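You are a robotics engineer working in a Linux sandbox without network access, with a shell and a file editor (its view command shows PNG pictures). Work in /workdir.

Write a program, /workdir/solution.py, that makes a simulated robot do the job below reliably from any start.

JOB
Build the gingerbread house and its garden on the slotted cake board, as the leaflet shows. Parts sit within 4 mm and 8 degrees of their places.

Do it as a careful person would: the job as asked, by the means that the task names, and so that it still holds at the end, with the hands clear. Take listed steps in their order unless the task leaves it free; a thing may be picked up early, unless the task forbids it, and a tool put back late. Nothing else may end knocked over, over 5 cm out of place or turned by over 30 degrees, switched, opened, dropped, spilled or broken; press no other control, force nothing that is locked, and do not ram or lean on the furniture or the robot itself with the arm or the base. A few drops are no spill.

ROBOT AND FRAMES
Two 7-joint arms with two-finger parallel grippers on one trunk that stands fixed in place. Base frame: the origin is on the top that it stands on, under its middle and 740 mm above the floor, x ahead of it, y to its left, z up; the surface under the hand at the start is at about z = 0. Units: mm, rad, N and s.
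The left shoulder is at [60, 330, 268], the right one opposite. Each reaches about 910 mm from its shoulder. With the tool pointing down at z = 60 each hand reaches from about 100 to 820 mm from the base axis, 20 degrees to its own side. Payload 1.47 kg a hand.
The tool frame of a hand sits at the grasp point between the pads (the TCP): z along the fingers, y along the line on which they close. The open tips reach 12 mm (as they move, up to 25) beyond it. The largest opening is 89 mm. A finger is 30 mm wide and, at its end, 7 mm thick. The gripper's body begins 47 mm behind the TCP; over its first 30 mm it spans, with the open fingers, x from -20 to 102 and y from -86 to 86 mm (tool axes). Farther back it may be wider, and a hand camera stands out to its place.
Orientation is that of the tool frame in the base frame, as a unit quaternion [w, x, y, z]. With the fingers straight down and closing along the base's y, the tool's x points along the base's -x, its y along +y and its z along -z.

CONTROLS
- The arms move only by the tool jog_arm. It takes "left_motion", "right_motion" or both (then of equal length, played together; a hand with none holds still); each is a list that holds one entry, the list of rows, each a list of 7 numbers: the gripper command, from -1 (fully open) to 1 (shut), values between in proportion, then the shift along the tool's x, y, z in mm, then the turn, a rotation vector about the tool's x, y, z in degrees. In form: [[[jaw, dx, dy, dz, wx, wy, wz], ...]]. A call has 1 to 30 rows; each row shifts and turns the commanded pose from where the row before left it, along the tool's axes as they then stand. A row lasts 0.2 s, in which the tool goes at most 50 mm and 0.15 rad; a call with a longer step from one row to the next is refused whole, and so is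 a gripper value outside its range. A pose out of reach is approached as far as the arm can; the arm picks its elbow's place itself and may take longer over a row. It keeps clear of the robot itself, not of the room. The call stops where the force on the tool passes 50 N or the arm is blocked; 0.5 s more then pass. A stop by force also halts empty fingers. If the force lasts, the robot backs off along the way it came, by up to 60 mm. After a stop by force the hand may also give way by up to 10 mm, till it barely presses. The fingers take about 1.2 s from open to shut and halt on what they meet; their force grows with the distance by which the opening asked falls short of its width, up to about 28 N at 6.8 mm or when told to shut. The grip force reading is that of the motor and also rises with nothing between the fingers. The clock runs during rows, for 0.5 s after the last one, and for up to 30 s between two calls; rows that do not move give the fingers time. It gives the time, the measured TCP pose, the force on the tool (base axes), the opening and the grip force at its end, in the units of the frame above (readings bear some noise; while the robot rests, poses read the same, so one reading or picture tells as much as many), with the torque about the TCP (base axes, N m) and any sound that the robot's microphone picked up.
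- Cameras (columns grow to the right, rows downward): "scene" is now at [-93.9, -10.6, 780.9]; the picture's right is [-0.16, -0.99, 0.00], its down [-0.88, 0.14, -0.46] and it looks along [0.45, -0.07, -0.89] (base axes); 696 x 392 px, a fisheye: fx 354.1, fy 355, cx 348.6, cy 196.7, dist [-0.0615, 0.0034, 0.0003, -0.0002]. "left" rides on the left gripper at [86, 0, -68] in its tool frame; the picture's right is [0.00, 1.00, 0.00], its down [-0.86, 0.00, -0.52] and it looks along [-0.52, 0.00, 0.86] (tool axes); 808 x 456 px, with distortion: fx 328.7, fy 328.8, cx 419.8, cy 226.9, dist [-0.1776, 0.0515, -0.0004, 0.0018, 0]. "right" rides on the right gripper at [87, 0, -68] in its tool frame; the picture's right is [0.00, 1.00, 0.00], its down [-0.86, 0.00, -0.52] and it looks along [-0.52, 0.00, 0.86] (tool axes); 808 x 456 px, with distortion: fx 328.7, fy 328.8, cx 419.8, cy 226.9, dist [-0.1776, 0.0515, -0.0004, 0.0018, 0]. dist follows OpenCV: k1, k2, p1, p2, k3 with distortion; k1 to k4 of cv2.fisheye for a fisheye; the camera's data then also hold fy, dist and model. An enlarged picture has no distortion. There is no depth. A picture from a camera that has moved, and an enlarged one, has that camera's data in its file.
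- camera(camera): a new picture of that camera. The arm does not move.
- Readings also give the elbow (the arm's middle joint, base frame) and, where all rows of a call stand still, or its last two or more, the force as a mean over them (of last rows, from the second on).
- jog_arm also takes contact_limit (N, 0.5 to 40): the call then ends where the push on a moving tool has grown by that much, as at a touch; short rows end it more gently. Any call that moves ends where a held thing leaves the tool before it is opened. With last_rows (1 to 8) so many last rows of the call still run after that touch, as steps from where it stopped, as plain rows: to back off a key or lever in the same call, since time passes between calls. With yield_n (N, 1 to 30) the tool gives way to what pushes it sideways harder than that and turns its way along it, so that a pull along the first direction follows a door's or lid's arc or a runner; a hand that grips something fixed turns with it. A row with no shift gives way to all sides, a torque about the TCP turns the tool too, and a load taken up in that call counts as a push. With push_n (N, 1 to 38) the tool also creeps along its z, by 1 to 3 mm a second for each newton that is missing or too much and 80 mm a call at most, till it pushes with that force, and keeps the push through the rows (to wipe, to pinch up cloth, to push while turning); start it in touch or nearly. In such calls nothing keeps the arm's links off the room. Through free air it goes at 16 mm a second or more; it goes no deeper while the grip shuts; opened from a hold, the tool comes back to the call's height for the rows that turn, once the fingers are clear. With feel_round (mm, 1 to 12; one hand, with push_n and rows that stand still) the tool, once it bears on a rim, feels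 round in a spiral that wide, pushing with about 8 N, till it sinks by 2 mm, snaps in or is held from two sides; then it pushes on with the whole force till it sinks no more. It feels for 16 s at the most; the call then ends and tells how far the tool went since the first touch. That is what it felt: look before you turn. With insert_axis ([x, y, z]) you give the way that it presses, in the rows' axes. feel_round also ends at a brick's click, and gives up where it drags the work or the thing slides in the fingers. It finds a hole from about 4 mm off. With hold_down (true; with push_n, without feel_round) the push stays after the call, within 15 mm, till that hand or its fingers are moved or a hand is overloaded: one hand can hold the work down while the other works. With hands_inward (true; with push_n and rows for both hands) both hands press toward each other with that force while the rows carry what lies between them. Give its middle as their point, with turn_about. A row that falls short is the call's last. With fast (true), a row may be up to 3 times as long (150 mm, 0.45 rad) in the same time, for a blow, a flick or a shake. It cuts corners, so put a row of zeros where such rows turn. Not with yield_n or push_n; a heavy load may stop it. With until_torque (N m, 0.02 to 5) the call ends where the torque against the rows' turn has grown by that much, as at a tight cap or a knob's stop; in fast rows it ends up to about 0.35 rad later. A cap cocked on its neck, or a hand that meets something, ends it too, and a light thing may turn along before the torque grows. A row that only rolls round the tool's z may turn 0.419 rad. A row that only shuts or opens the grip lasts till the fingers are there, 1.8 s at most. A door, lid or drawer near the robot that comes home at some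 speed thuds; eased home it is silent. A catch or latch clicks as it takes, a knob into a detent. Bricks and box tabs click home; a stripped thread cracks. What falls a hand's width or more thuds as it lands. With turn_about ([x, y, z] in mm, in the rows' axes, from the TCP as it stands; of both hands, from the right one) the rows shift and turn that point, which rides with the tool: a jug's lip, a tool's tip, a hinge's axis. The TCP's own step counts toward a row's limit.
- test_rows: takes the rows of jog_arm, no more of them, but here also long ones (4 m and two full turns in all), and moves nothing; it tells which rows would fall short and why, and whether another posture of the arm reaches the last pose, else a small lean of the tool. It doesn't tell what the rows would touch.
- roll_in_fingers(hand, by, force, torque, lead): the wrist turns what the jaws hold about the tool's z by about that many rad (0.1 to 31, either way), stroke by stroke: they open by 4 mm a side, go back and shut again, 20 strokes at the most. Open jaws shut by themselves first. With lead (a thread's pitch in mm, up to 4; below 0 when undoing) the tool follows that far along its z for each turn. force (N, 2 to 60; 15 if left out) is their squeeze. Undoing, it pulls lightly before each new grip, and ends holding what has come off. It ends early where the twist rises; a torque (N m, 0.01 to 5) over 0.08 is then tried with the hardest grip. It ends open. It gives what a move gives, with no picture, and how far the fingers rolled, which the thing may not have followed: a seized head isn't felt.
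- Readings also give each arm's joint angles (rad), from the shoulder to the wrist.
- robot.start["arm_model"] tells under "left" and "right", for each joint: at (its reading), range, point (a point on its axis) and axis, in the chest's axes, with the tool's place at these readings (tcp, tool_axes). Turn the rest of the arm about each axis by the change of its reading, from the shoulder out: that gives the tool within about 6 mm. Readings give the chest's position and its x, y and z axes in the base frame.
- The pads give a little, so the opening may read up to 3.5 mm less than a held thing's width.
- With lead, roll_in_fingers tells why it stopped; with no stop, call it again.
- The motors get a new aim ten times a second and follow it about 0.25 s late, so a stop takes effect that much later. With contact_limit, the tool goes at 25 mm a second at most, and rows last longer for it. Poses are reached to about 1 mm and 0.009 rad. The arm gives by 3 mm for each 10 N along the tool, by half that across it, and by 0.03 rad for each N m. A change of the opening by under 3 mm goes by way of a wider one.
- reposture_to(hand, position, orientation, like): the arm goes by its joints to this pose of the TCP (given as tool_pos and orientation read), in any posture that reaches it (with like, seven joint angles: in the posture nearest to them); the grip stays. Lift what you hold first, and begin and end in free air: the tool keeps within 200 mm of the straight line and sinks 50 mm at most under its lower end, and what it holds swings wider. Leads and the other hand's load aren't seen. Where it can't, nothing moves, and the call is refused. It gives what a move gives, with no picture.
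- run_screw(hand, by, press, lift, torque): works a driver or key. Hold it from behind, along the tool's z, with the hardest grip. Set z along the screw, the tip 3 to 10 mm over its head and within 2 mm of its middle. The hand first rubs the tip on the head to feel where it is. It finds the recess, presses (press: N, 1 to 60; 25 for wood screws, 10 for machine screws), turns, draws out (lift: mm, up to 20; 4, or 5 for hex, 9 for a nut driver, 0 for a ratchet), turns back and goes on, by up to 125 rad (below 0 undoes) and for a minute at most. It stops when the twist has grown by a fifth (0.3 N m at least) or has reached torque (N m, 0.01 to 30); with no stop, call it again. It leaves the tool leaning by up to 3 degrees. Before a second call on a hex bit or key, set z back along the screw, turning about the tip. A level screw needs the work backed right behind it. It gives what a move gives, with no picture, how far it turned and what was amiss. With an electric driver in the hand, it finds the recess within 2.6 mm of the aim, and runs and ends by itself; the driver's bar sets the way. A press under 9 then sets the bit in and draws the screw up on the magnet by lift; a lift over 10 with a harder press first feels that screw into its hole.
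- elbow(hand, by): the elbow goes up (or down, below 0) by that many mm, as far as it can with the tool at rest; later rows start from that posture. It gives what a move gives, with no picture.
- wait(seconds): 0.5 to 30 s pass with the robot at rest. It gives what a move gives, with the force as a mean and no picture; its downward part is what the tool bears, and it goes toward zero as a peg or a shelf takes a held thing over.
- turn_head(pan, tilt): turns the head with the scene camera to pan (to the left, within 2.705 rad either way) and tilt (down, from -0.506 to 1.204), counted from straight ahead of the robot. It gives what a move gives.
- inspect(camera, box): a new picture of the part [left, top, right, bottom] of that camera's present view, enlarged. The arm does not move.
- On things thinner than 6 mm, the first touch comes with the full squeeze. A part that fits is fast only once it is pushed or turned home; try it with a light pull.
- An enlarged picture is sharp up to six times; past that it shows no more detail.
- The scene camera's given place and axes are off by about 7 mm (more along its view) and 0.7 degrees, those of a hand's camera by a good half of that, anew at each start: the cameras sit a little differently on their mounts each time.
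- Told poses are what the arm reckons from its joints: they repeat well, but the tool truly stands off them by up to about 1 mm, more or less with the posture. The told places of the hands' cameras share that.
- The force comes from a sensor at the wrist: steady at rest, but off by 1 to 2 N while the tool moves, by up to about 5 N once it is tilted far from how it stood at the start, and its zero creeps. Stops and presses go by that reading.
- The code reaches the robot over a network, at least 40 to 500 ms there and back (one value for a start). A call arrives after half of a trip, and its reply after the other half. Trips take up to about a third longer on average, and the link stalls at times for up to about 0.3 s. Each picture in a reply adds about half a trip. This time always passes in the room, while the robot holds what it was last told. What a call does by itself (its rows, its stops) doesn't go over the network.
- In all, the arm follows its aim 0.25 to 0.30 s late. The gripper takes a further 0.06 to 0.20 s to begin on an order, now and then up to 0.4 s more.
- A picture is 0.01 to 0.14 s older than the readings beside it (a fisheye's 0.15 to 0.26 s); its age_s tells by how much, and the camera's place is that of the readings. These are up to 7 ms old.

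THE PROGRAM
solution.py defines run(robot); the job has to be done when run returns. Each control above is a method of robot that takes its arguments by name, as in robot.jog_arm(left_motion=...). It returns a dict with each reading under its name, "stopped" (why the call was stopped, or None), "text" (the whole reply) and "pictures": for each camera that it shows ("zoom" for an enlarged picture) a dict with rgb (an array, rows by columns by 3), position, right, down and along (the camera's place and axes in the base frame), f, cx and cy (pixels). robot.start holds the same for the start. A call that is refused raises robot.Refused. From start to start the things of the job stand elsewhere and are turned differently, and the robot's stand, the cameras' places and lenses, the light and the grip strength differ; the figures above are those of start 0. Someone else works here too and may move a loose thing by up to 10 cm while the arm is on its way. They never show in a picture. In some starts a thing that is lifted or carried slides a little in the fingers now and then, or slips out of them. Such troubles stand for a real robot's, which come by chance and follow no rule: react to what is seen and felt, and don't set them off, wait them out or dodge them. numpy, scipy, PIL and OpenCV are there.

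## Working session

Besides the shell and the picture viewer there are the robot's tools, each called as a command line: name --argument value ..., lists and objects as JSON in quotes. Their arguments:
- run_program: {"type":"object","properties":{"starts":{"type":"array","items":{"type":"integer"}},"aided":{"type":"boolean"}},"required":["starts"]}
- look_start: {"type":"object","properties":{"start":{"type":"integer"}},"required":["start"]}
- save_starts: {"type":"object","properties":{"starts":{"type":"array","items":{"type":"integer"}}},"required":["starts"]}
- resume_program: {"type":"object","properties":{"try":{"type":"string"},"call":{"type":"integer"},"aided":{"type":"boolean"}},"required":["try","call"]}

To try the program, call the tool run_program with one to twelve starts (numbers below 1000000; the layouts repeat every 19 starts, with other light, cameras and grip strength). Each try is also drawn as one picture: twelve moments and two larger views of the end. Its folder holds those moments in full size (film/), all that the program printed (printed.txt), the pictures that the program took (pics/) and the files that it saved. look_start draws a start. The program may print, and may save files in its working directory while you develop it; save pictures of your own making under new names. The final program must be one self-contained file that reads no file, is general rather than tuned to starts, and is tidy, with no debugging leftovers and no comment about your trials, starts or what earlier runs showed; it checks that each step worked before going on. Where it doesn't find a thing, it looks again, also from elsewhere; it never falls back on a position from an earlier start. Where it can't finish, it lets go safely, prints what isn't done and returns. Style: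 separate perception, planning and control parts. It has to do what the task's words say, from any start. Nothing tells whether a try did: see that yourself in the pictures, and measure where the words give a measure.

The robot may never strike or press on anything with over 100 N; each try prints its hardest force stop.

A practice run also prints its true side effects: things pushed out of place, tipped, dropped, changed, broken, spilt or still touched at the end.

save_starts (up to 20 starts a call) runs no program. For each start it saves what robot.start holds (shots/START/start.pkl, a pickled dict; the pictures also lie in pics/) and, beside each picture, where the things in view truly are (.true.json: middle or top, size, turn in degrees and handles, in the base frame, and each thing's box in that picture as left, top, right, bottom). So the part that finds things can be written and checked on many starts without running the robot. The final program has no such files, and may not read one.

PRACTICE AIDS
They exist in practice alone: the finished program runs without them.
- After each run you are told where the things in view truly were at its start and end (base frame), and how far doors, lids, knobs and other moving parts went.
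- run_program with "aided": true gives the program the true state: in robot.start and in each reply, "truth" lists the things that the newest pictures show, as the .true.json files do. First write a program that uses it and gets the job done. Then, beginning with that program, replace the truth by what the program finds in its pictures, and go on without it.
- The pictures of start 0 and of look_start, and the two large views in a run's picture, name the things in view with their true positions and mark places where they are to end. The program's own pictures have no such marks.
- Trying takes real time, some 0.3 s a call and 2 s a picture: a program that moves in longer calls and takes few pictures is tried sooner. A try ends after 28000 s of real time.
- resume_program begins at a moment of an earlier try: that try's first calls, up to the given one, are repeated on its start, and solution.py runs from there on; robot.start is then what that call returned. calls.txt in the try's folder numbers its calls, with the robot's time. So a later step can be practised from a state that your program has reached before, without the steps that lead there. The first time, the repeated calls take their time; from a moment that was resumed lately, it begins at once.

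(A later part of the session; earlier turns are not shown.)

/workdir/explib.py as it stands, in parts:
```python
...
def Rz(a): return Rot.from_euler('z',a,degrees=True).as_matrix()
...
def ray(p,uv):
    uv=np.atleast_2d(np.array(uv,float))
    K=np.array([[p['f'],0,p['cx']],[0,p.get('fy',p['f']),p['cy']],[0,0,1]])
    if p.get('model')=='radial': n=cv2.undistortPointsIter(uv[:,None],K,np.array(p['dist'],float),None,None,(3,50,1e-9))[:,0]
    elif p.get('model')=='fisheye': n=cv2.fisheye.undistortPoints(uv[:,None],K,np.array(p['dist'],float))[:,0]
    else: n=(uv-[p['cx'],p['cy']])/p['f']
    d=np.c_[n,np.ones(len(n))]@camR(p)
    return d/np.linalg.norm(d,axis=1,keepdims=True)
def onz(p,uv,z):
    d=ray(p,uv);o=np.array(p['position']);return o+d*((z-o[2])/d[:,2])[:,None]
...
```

View /workdir/v/m0.png

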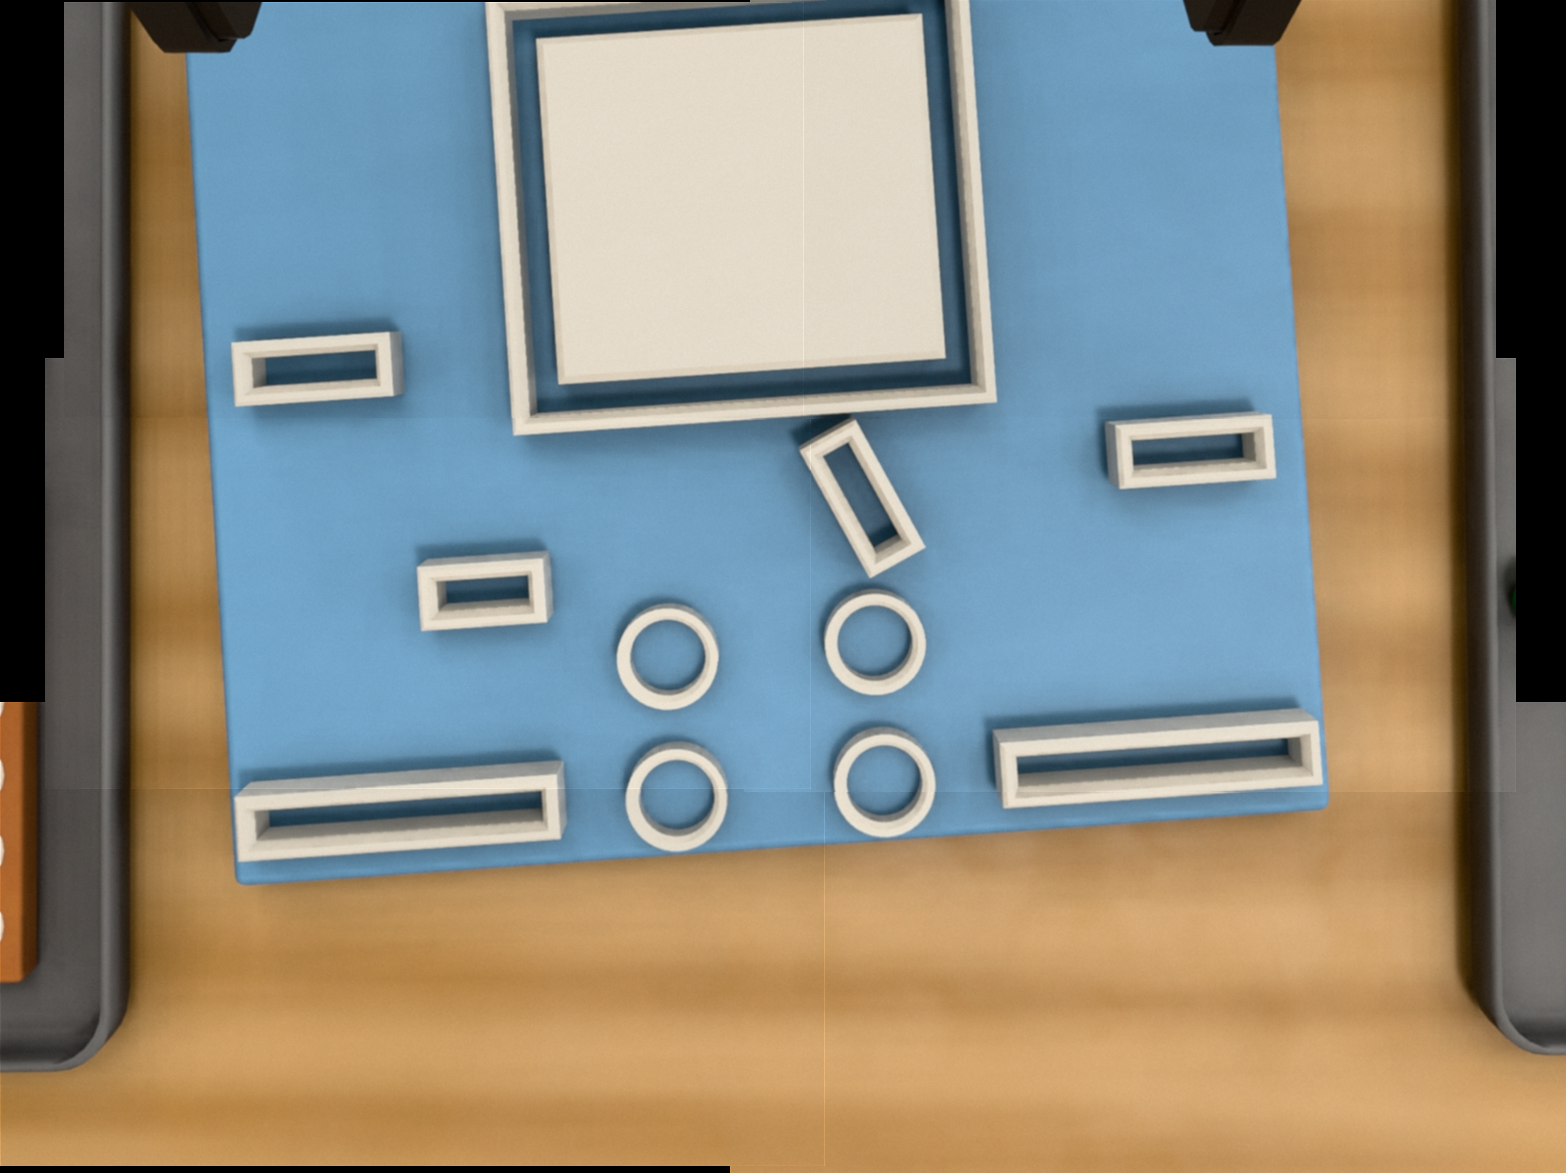

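View /workdir/v/m1.png

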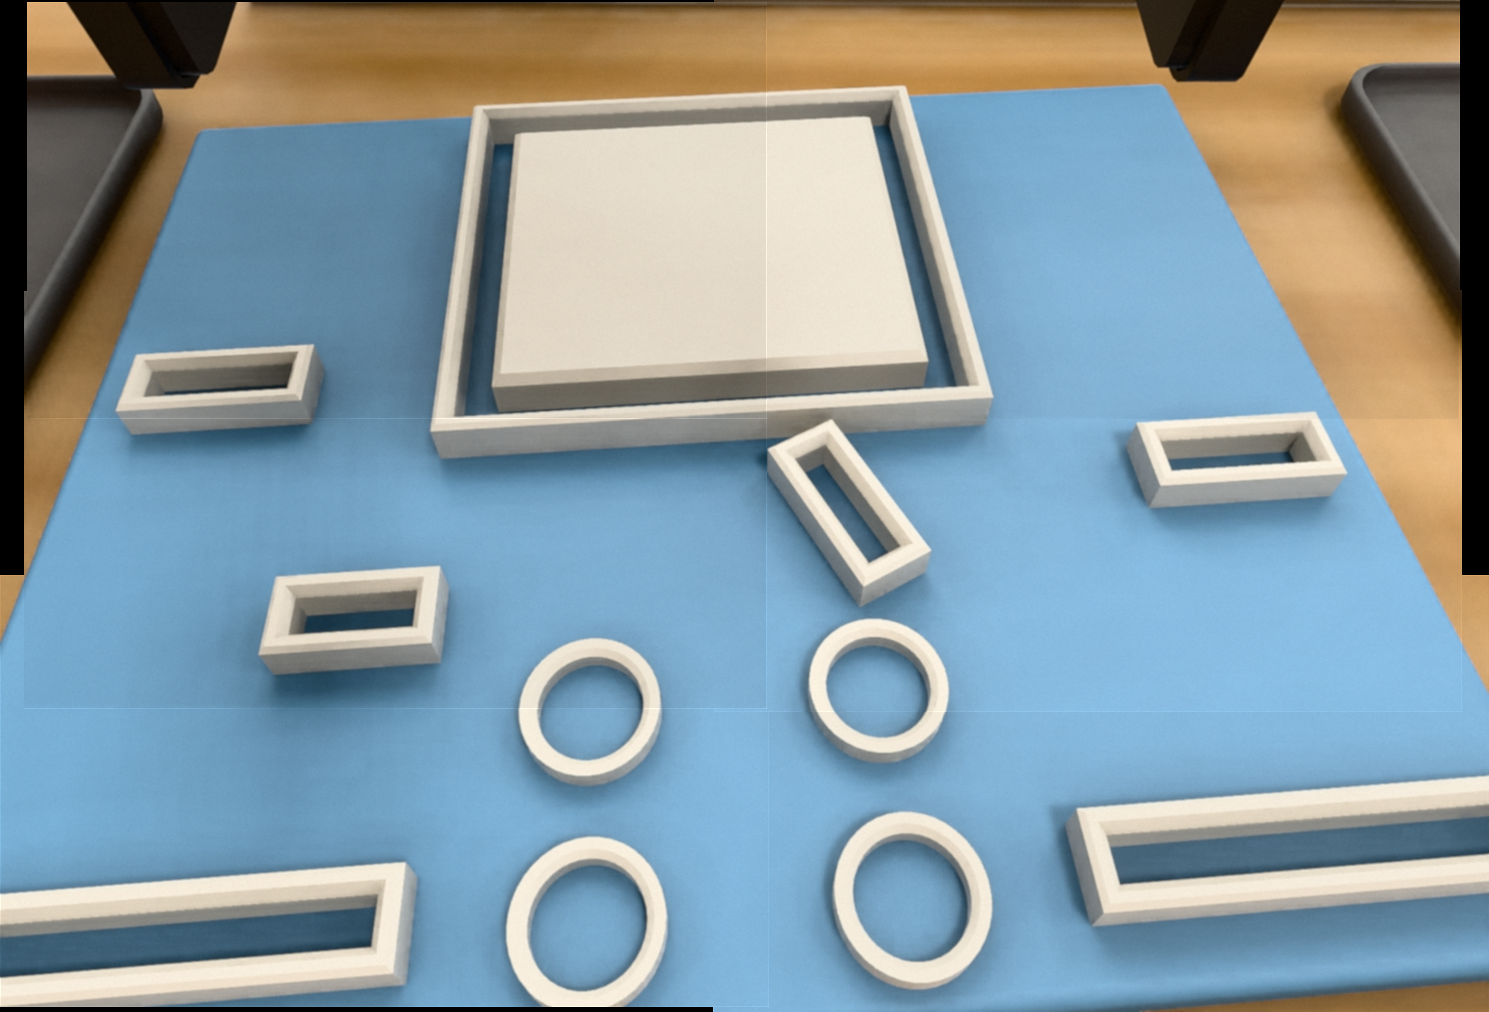

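View /workdir/v/m4.png

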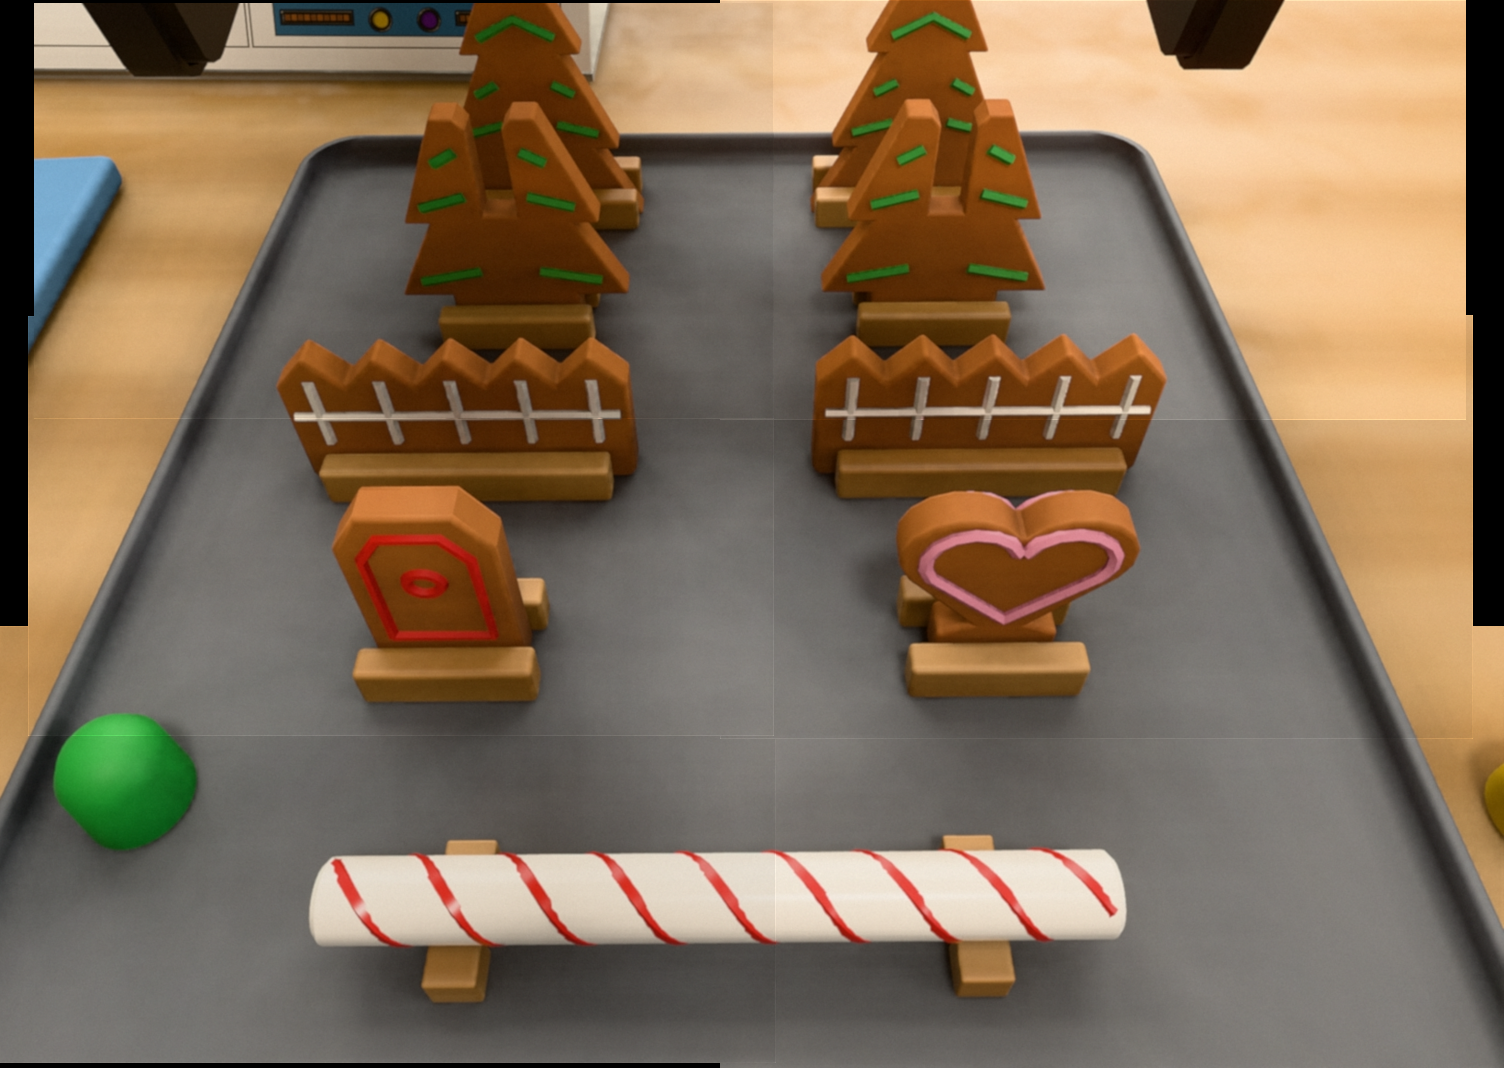

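View /workdir/v/m7.png

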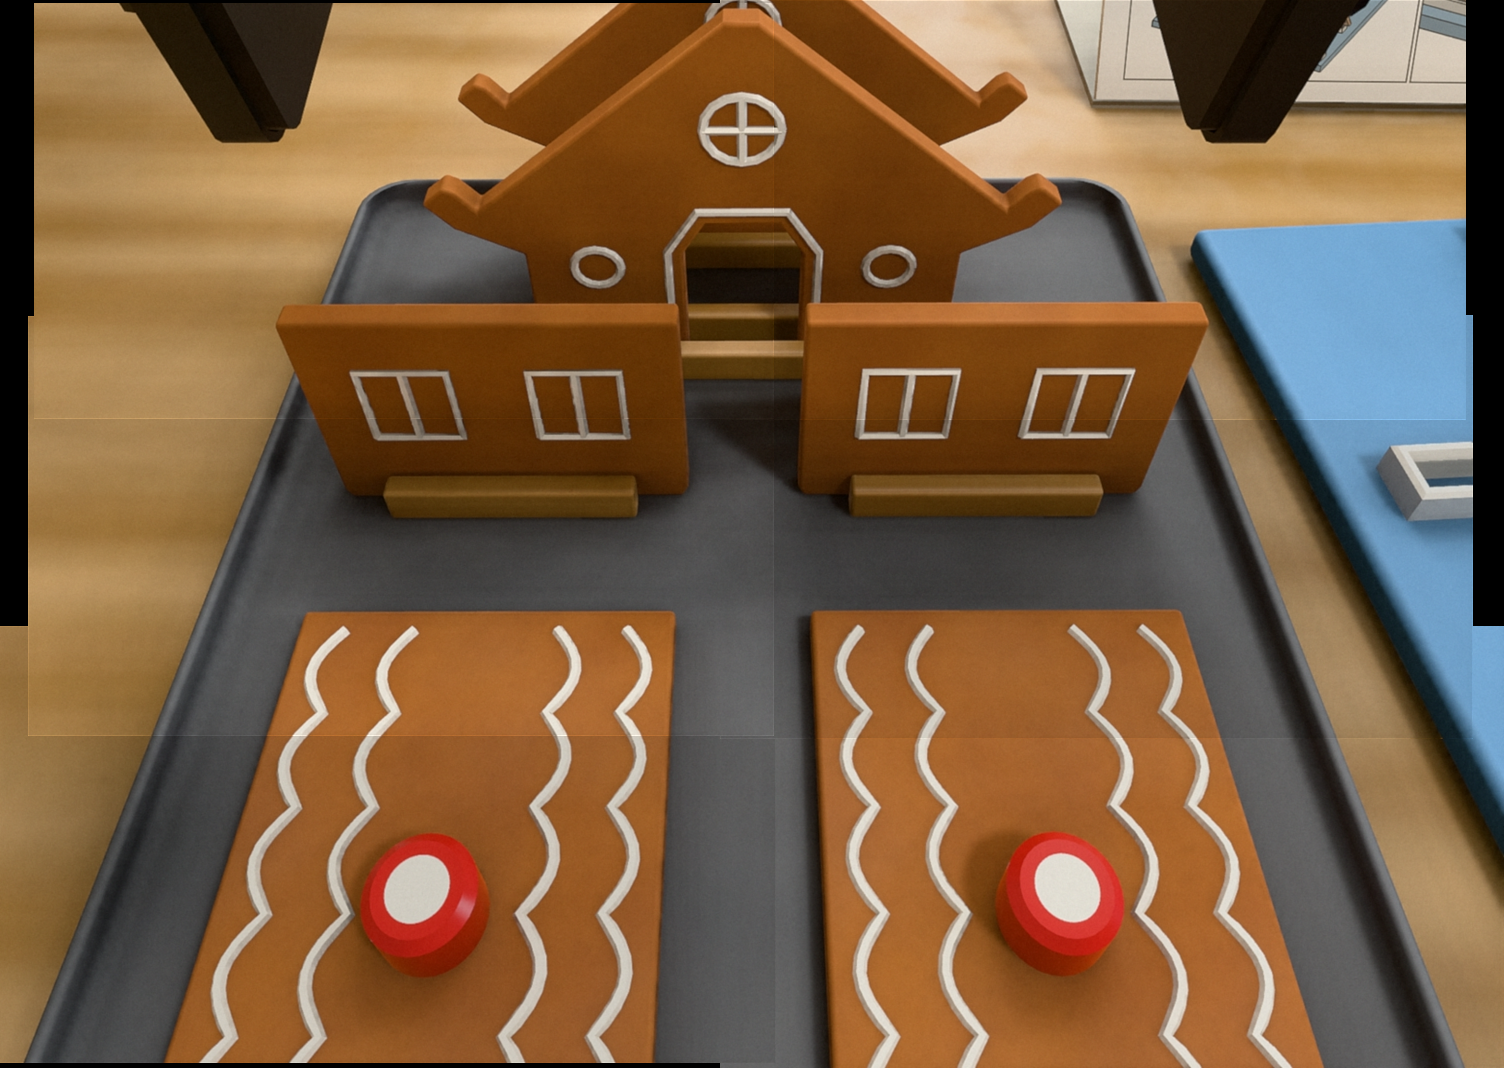

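View /workdir/v/m6.png

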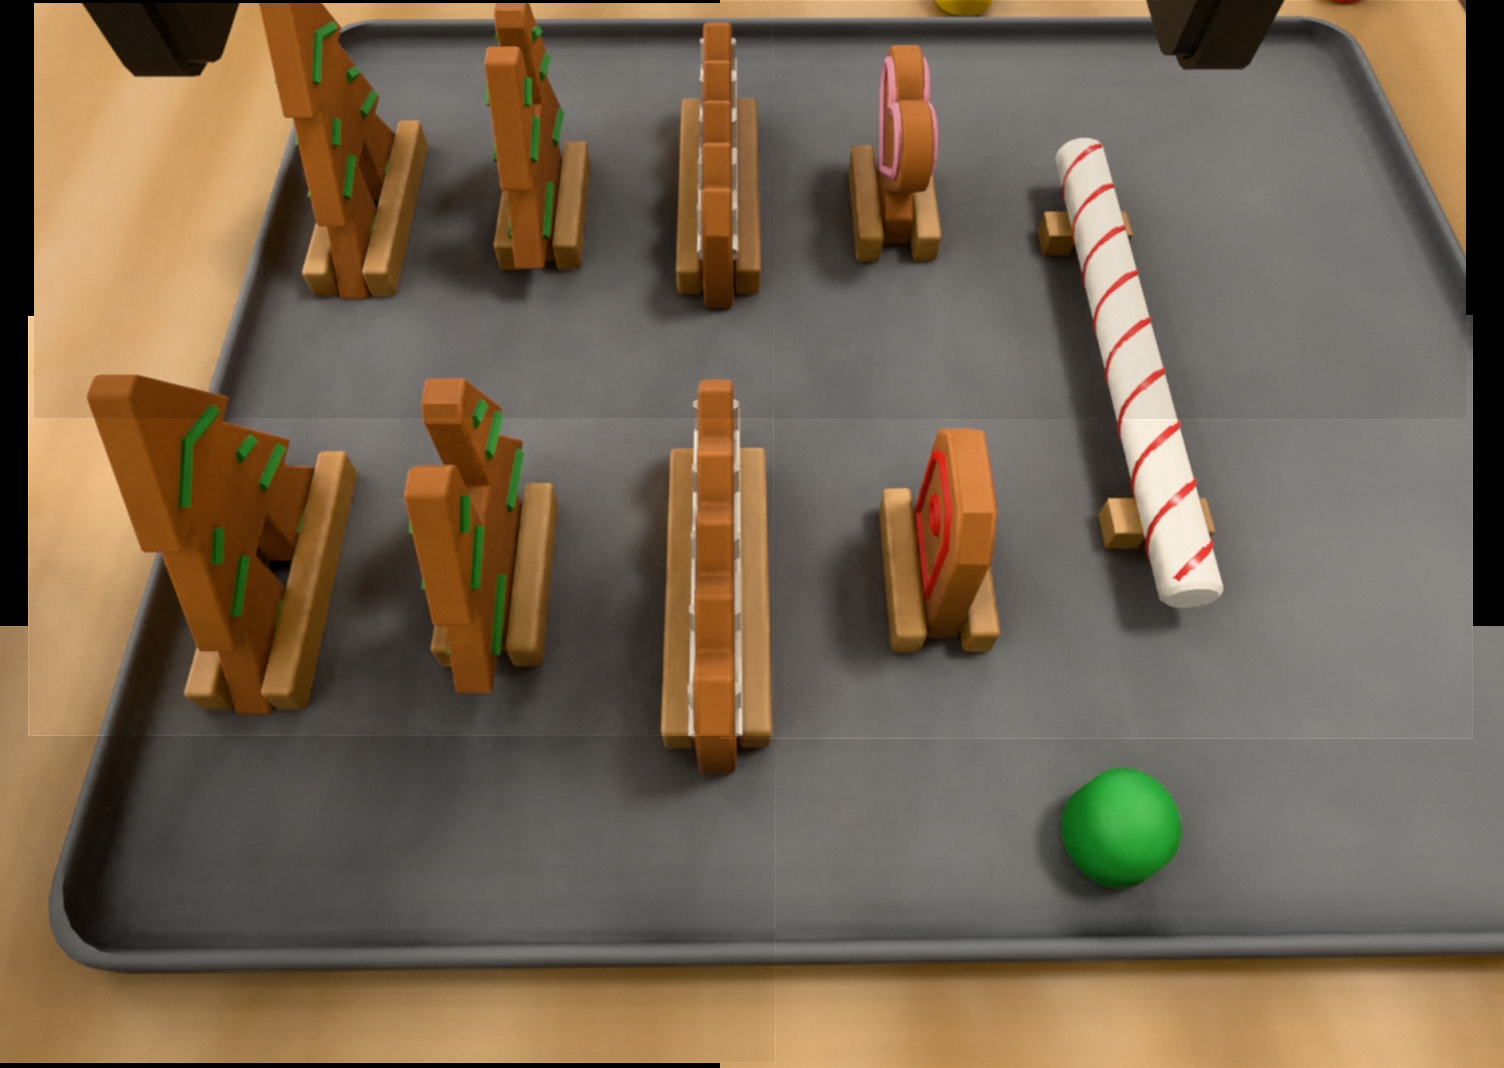

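View /workdir/v/m9.png

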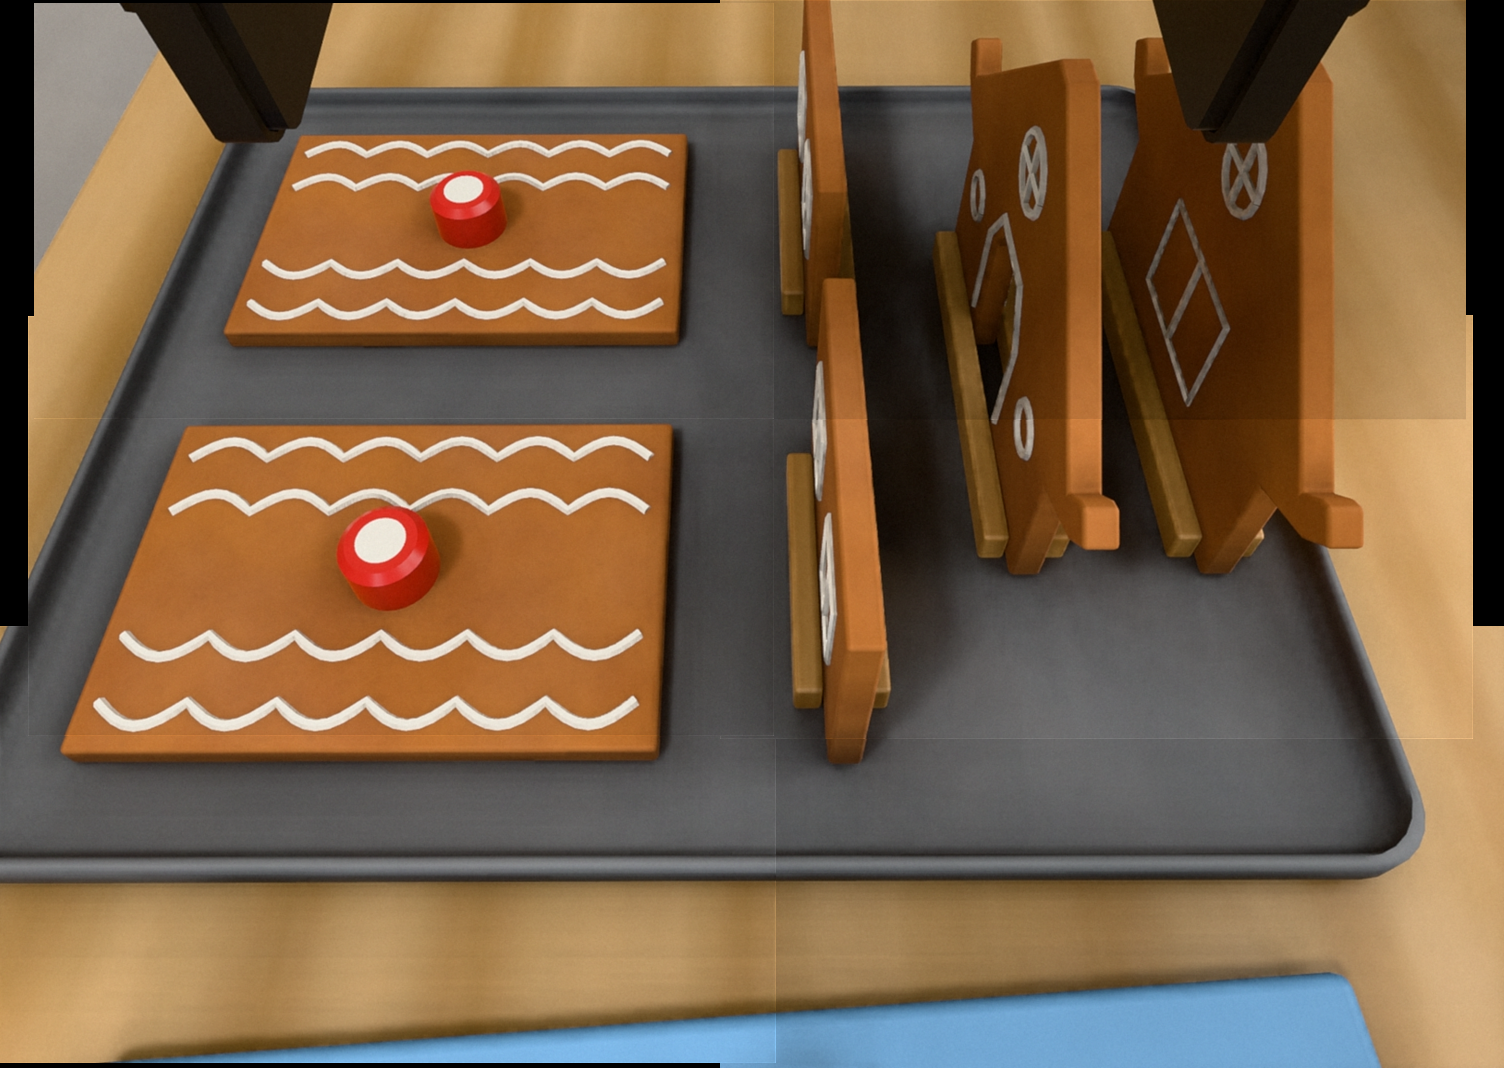

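```bash
cd /workdir; cat > geo1.py <<'EOF'
from tools import *
from scipy.optimize import least_squares
ms=pickle.load(open('v/ms.pkl','rb'))
o0=dict(tR=[(232,342),(391,332),(394,394),(236,406)],he=[(417,568),(545,560),(548,621),(421,631)],do=[(800,452),(855,421),(925,547),(870,577)],tL=[(1115,423),(1271,414),(1276,477),(1120,488)],
 fR=[(235,797),(557,776),(560,840),(239,861)],fL=[(1000,742),(1317,721),(1323,784),(1004,808)],ho=[(997,402),(513,435)],ri=[(668,658),(875,644),(677,800),(885,785)],bo=[(238,884),(1328,808)],fl=[(537,39),(922,14),(945,358),(559,384)])
o1=dict(tR=[(136,355),(314,345),(304,399),(116,410)],he=[(275,577),(441,566),(434,643),(259,654)],do=[(767,451),(832,420),(931,550),(862,587)],tL=[(1137,423),(1316,412),(1346,472),(1160,484)],ho=[(992,396),(431,430)],ri=[(590,705),(879,685),(587,924),(913,895)])
def tri(ps,uvs):
    A=np.zeros((3,3));b=np.zeros(3)
    for p,uv in zip(ps,uvs):
        d=ray(p,[uv])[0];M=np.eye(3)-np.outer(d,d);A+=M;b+=M@np.array(p['position'])
    return np.linalg.solve(A,b)
B=lambda X:(np.array(X)-[496,48,0])@Rz(3)
np.set_printoptions(precision=1,suppress=True,linewidth=200)
for k in o1:
    print(k,np.array([B(tri(ms[:2],[a,b])) for a,b in zip(o0[k],o1[k])]).tolist().__repr__() if 0 else np.array([B(tri(ms[:2],[a,b])) for a,b in zip(o0[k],o1[k])]).round(1).tolist())
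for k in o0:
    z=dict(ri=17,bo=12).get(k,23)
    P=B(onz(ms[0],o0[k],z));print(k,P[:,:2].round(1).tolist(),P.mean(0)[:2])
print(B(onz(ms[1],[(474,106),(906,86),(992,396),(431,430)],23)))
print(B(onz(ms[1],[(441,458),(985,424),(131,434),(313,421),(273,674),(200,130),(1163,85)],12)))
EOF
python3 geo1.py
```

```text
tR [[-21.3, -135.1, 19.8], [-21.8, -95.4, 20.0], [-6.4, -95.0, 20.2], [-5.4, -134.4, 20.5]]
he [[36.8, -91.3, 21.0], [36.3, -59.6, 21.2], [51.6, -59.5, 20.4], [52.4, -90.9, 21.1]]
do [[12.9, 4.7, 20.5], [5.9, 18.9, 20.7], [37.8, 34.7, 20.8], [44.7, 20.6, 20.3]]
tL [[9.7, 83.6, 19.9], [9.3, 122.2, 20.4], [24.8, 122.3, 20.9], [25.6, 83.5, 21.0]]
ho [[2.7, 53.7, 22.4], [5.0, -65.5, 22.4]]
ri [[63.4, -30.8, 16.8], [62.5, 21.5, 16.7], [99.0, -30.2, 16.8], [97.7, 22.2, 17.1]]
tR [[-21.3, -133.4], [-21.8, -94.2], [-6.6, -94.2], [-5.6, -133.1]] [ -13.8 -113.7]
he [[36.4, -90.6], [35.9, -59.0], [50.9, -59.0], [51.8, -90.3]] [ 43.8 -74.7]
do [[12.5, 4.8], [5.6, 18.6], [37.3, 34.3], [44.0, 20.4]] [24.8 19.5]
tL [[9.2, 82.3], [8.9, 120.6], [24.4, 121.0], [25.2, 82.7]] [ 16.9 101.7]
fR [[90.3, -137.9], [88.9, -58.7], [104.6, -58.7], [106.0, -137.7]] [ 97.4 -98.2]
fL [[85.9, 50.2], [84.5, 128.0], [99.9, 128.7], [102.0, 50.4]] [93.1 89.3]
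ho [[2.6, 53.7], [4.9, -65.4]] [ 3.8 -5.9]
ri [[63.3, -30.8], [62.3, 21.3], [98.9, -30.2], [97.7, 22.0]] [80.6 -4.4]
bo [[117.2, -143.9], [111.2, 134.8]] [114.2  -4.5]
fl [[-92.1, -54.8], [-93.5, 40.1], [-8.8, 41.5], [-7.1, -53.5]] [-50.3  -6.7]
[[-102.1  -67.3   23. ]
 [-104.1   51.3   23. ]
 [   3.1   53.5   23. ]
 [   5.4  -65.3   23. ]]
[[   5.1  -65.6   12. ]
 [   2.7   53.9   12. ]
 [  -5.1 -134.7   12. ]
 [  -6.4  -95.2   12. ]
 [  52.3  -91.3   12. ]
 [-109.8 -146.9   12. ]
 [-114.6  129.9   12. ]]
```

```bash
cd /workdir; python3 -c "
import json,numpy as np
from explib import *
for s in range(19):
    th={}
    for c in ['scene','left','right']:
        for t in json.load(open(f'shots/{s}/pics/000_{c}.true.json'))['things']:
            th[(t['name'],tuple(t['centre']))]=t
    T=list(th.values())
    g=[t for t in T if 'door gable' in t['name']][0];st=[t for t in T if 'stick' in t['name']][0];do=[t for t in T if t['name']=='gingerbread door'][0]
    o=''
    for t in sorted(T,key=lambda t:(t['name'],t['centre'][1])):
        n=t['name'].replace('gingerbread ','')
        if 'board' in n: continue
        ref,y=(g,g['yaw']) if any(x in n for x in ['gable','wall','roof']) else (st,do['yaw'])
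        d=(np.array(t['centre'])-ref['centre'])@Rz(y-90)
        o+=f' {n[:2]}{d[0]:.0f},{d[1]:.0f}'
    print(s,o,sorted(set(t['yaw'] for t in T)))
ims=[]
for s in range(19):
    d=pickle.load(open(f'shots/{s}/start.pkl','rb'))
    ims.append(cv2.resize(d['pictures']['left']['rgb'][:340,:,::-1],None,fx=.6,fy=.6,interpolation=cv2.INTER_AREA)[::-1,::-1])
    if s<3: print({k:(v['f'],v['cx'],v['cy'],v['dist']) for k,v in d['pictures'].items()})
ims+= [ims[0]*0]*2
cv2.imwrite('v/lefts.png',np.vstack([np.hstack(ims[i*3:i*3+3]) for i in range(7)]))
"
```

```text
0  do-48,-50 do0,0 fe-93,-54 fe-93,54 he-48,50 ro146,-56 ro146,56 si45,-56 si45,56 tr-138,-50 tr-138,50 tr-183,-50 tr-183,50 wi-45,0 pe0,0 [0.0, 90.0, 93.0]
1  do-48,-51 do0,0 fe-93,-55 fe-93,53 he-48,50 ro145,-56 ro147,55 si45,-56 si46,56 tr-138,-52 tr-139,48 tr-183,-51 tr-184,48 wi-45,1 pe0,0 [3.0, 90.0, 93.0, 94.0]
2  do-48,-50 do0,0 fe-93,-54 fe-93,54 he-48,50 ro146,-56 ro146,56 si45,-56 si45,56 tr-138,-50 tr-138,50 tr-183,-50 tr-183,50 wi-45,0 pe0,0 [0.0, 86.0, 90.0]
3  do-48,-50 do0,0 fe-93,-54 fe-93,54 he-48,50 ro146,-56 ro146,56 si45,-56 si45,56 tr-138,-50 tr-138,50 tr-183,-50 tr-183,50 wi-45,0 pe0,0 [0.0, 90.0, 91.0]
4  do-48,-51 do0,0 fe-93,-54 fe-93,54 he-48,50 ro146,-56 ro146,56 si45,-56 si45,56 tr-138,-51 tr-139,49 tr-183,-50 tr-184,50 wi-45,0 pe0,0 [3.0, 89.0, 90.0, 93.0]
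5  do-48,-50 do0,0 fe-93,-54 fe-93,54 he-48,50 ro146,-57 ro146,55 si45,-56 si45,56 tr-138,-50 tr-138,50 tr-183,-50 tr-183,50 wi-45,-0 pe0,0 [1.0, 89.0, 90.0, 91.0]
6  do-48,-50 do0,0 fe-93,-54 fe-93,54 he-48,50 ro146,-55 ro145,57 si45,-55 si44,57 tr-138,-50 tr-138,50 tr-183,-50 tr-183,50 wi-45,0 pe0,0 [1.0, 86.0, 88.0, 90.0]
7  do-48,-50 do0,0 fe-93,-53 fe-93,55 he-48,50 ro146,-55 ro145,57 si45,-56 si44,56 tr-138,-49 tr-138,51 tr-183,-49 tr-183,51 wi-45,-0 pe0,0 [-2.0, 86.0, 88.0, 91.0]
8  do-48,-50 do0,0 fe-93,-54 fe-93,54 he-48,50 ro146,-56 ro145,56 si45,-56 si45,56 tr-138,-50 tr-138,50 tr-183,-50 tr-183,50 wi-45,-1 pe0,0 [0.0, 88.0, 90.0]
9  do-48,-50 do0,0 fe-93,-54 fe-93,54 he-48,50 ro146,-56 ro146,56 si45,-56 si45,56 tr-138,-50 tr-138,50 tr-183,-50 tr-183,50 wi-45,0 pe0,0 [86.0, 90.0, 180.0]
10  do-48,-50 do0,0 fe-93,-54 fe-93,54 he-48,50 ro146,-55 ro146,57 si45,-56 si45,56 tr-138,-50 tr-138,50 tr-183,-50 tr-183,50 wi-45,0 pe0,0 [0.0, 90.0, 91.0]
11  do-48,-50 do0,0 fe-93,-54 fe-93,54 he-48,50 ro146,-56 ro146,56 si45,-56 si45,56 tr-138,-50 tr-138,50 tr-183,-50 tr-183,50 wi-45,-0 pe0,0 [0.0, 89.0, 90.0, 91.0]
12  do-48,-50 do0,0 fe-93,-54 fe-93,54 he-48,50 ro146,-57 ro146,55 si45,-57 si45,55 tr-138,-50 tr-138,50 tr-183,-50 tr-183,50 wi-45,0 pe0,0 [0.0, 88.0, 90.0]
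13  do-48,-50 do0,0 fe-93,-54 fe-93,54 he-48,50 ro146,-55 ro146,57 si45,-56 si45,56 tr-138,-49 tr-138,51 tr-183,-49 tr-183,51 wi-45,-1 pe0,0 [0.0, 87.0, 89.0, 90.0]
14  do-48,-50 do0,0 fe-93,-54 fe-93,54 he-48,50 ro146,-56 ro146,56 si45,-56 si45,56 tr-138,-50 tr-138,50 tr-183,-50 tr-183,50 wi-45,0 pe0,0 [1.0, 90.0]
15  do-48,-50 do0,0 fe-93,-54 fe-93,54 he-48,50 ro146,-54 ro145,57 si45,-56 si44,56 tr-138,-50 tr-138,50 tr-183,-50 tr-183,50 wi-45,1 pe0,0 [86.0, 87.0, 90.0, 180.0]
16  do-48,-50 do0,0 fe-93,-54 fe-93,54 he-48,50 ro146,-57 ro146,55 si45,-56 si45,56 tr-138,-50 tr-138,50 tr-183,-50 tr-183,50 wi-45,-0 pe0,0 [1.0, 90.0, 91.0, 95.0]
17  do-48,-50 do0,0 fe-93,-54 fe-93,54 he-48,50 ro146,-56 ro146,56 si45,-56 si45,56 tr-138,-50 tr-138,50 tr-183,-50 tr-183,50 wi-45,0 pe0,0 [1.0, 90.0, 92.0]
18  do-48,-50 do0,0 fe-93,-53 fe-93,55 he-48,50 ro145,-56 ro145,56 si45,-55 si44,57 tr-138,-49 tr-138,51 tr-183,-49 tr-183,51 wi-45,0 pe0,0 [0.0, 90.0, 93.0]
{'scene': (354.1, 348.6, 196.7, array([-0.0615,  0.0034,  0.0003, -0.0002])), 'right': (328.7, 419.8, 226.9, array([-0.1776,  0.0515, -0.0004,  0.0018,  0.    ])), 'left': (328.7, 419.8, 226.9, array([-0.1776,  0.0515, -0.0004,  0.0018,  0.    ]))}
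{'scene': (354.1, 348.6, 196.7, array([-0.0615,  0.0034,  0.0003, -0.0002])), 'right': (328.7, 419.8, 226.9, array([-0.1776,  0.0515, -0.0004,  0.0018,  0.    ])), 'left': (328.7, 419.8, 226.9, array([-0.1776,  0.0515, -0.0004,  0.0018,  0.    ]))}
{'scene': (354.1, 348.6, 196.7, array([-0.0615,  0.0034,  0.0003, -0.0002])), 'right': (328.7, 419.8, 226.9, array([-0.1776,  0.0515, -0.0004,  0.0018,  0.    ])), 'left': (328.7, 419.8, 226.9, array([-0.1776,  0.0515, -0.0004,  0.0018,  0.    ]))}
```

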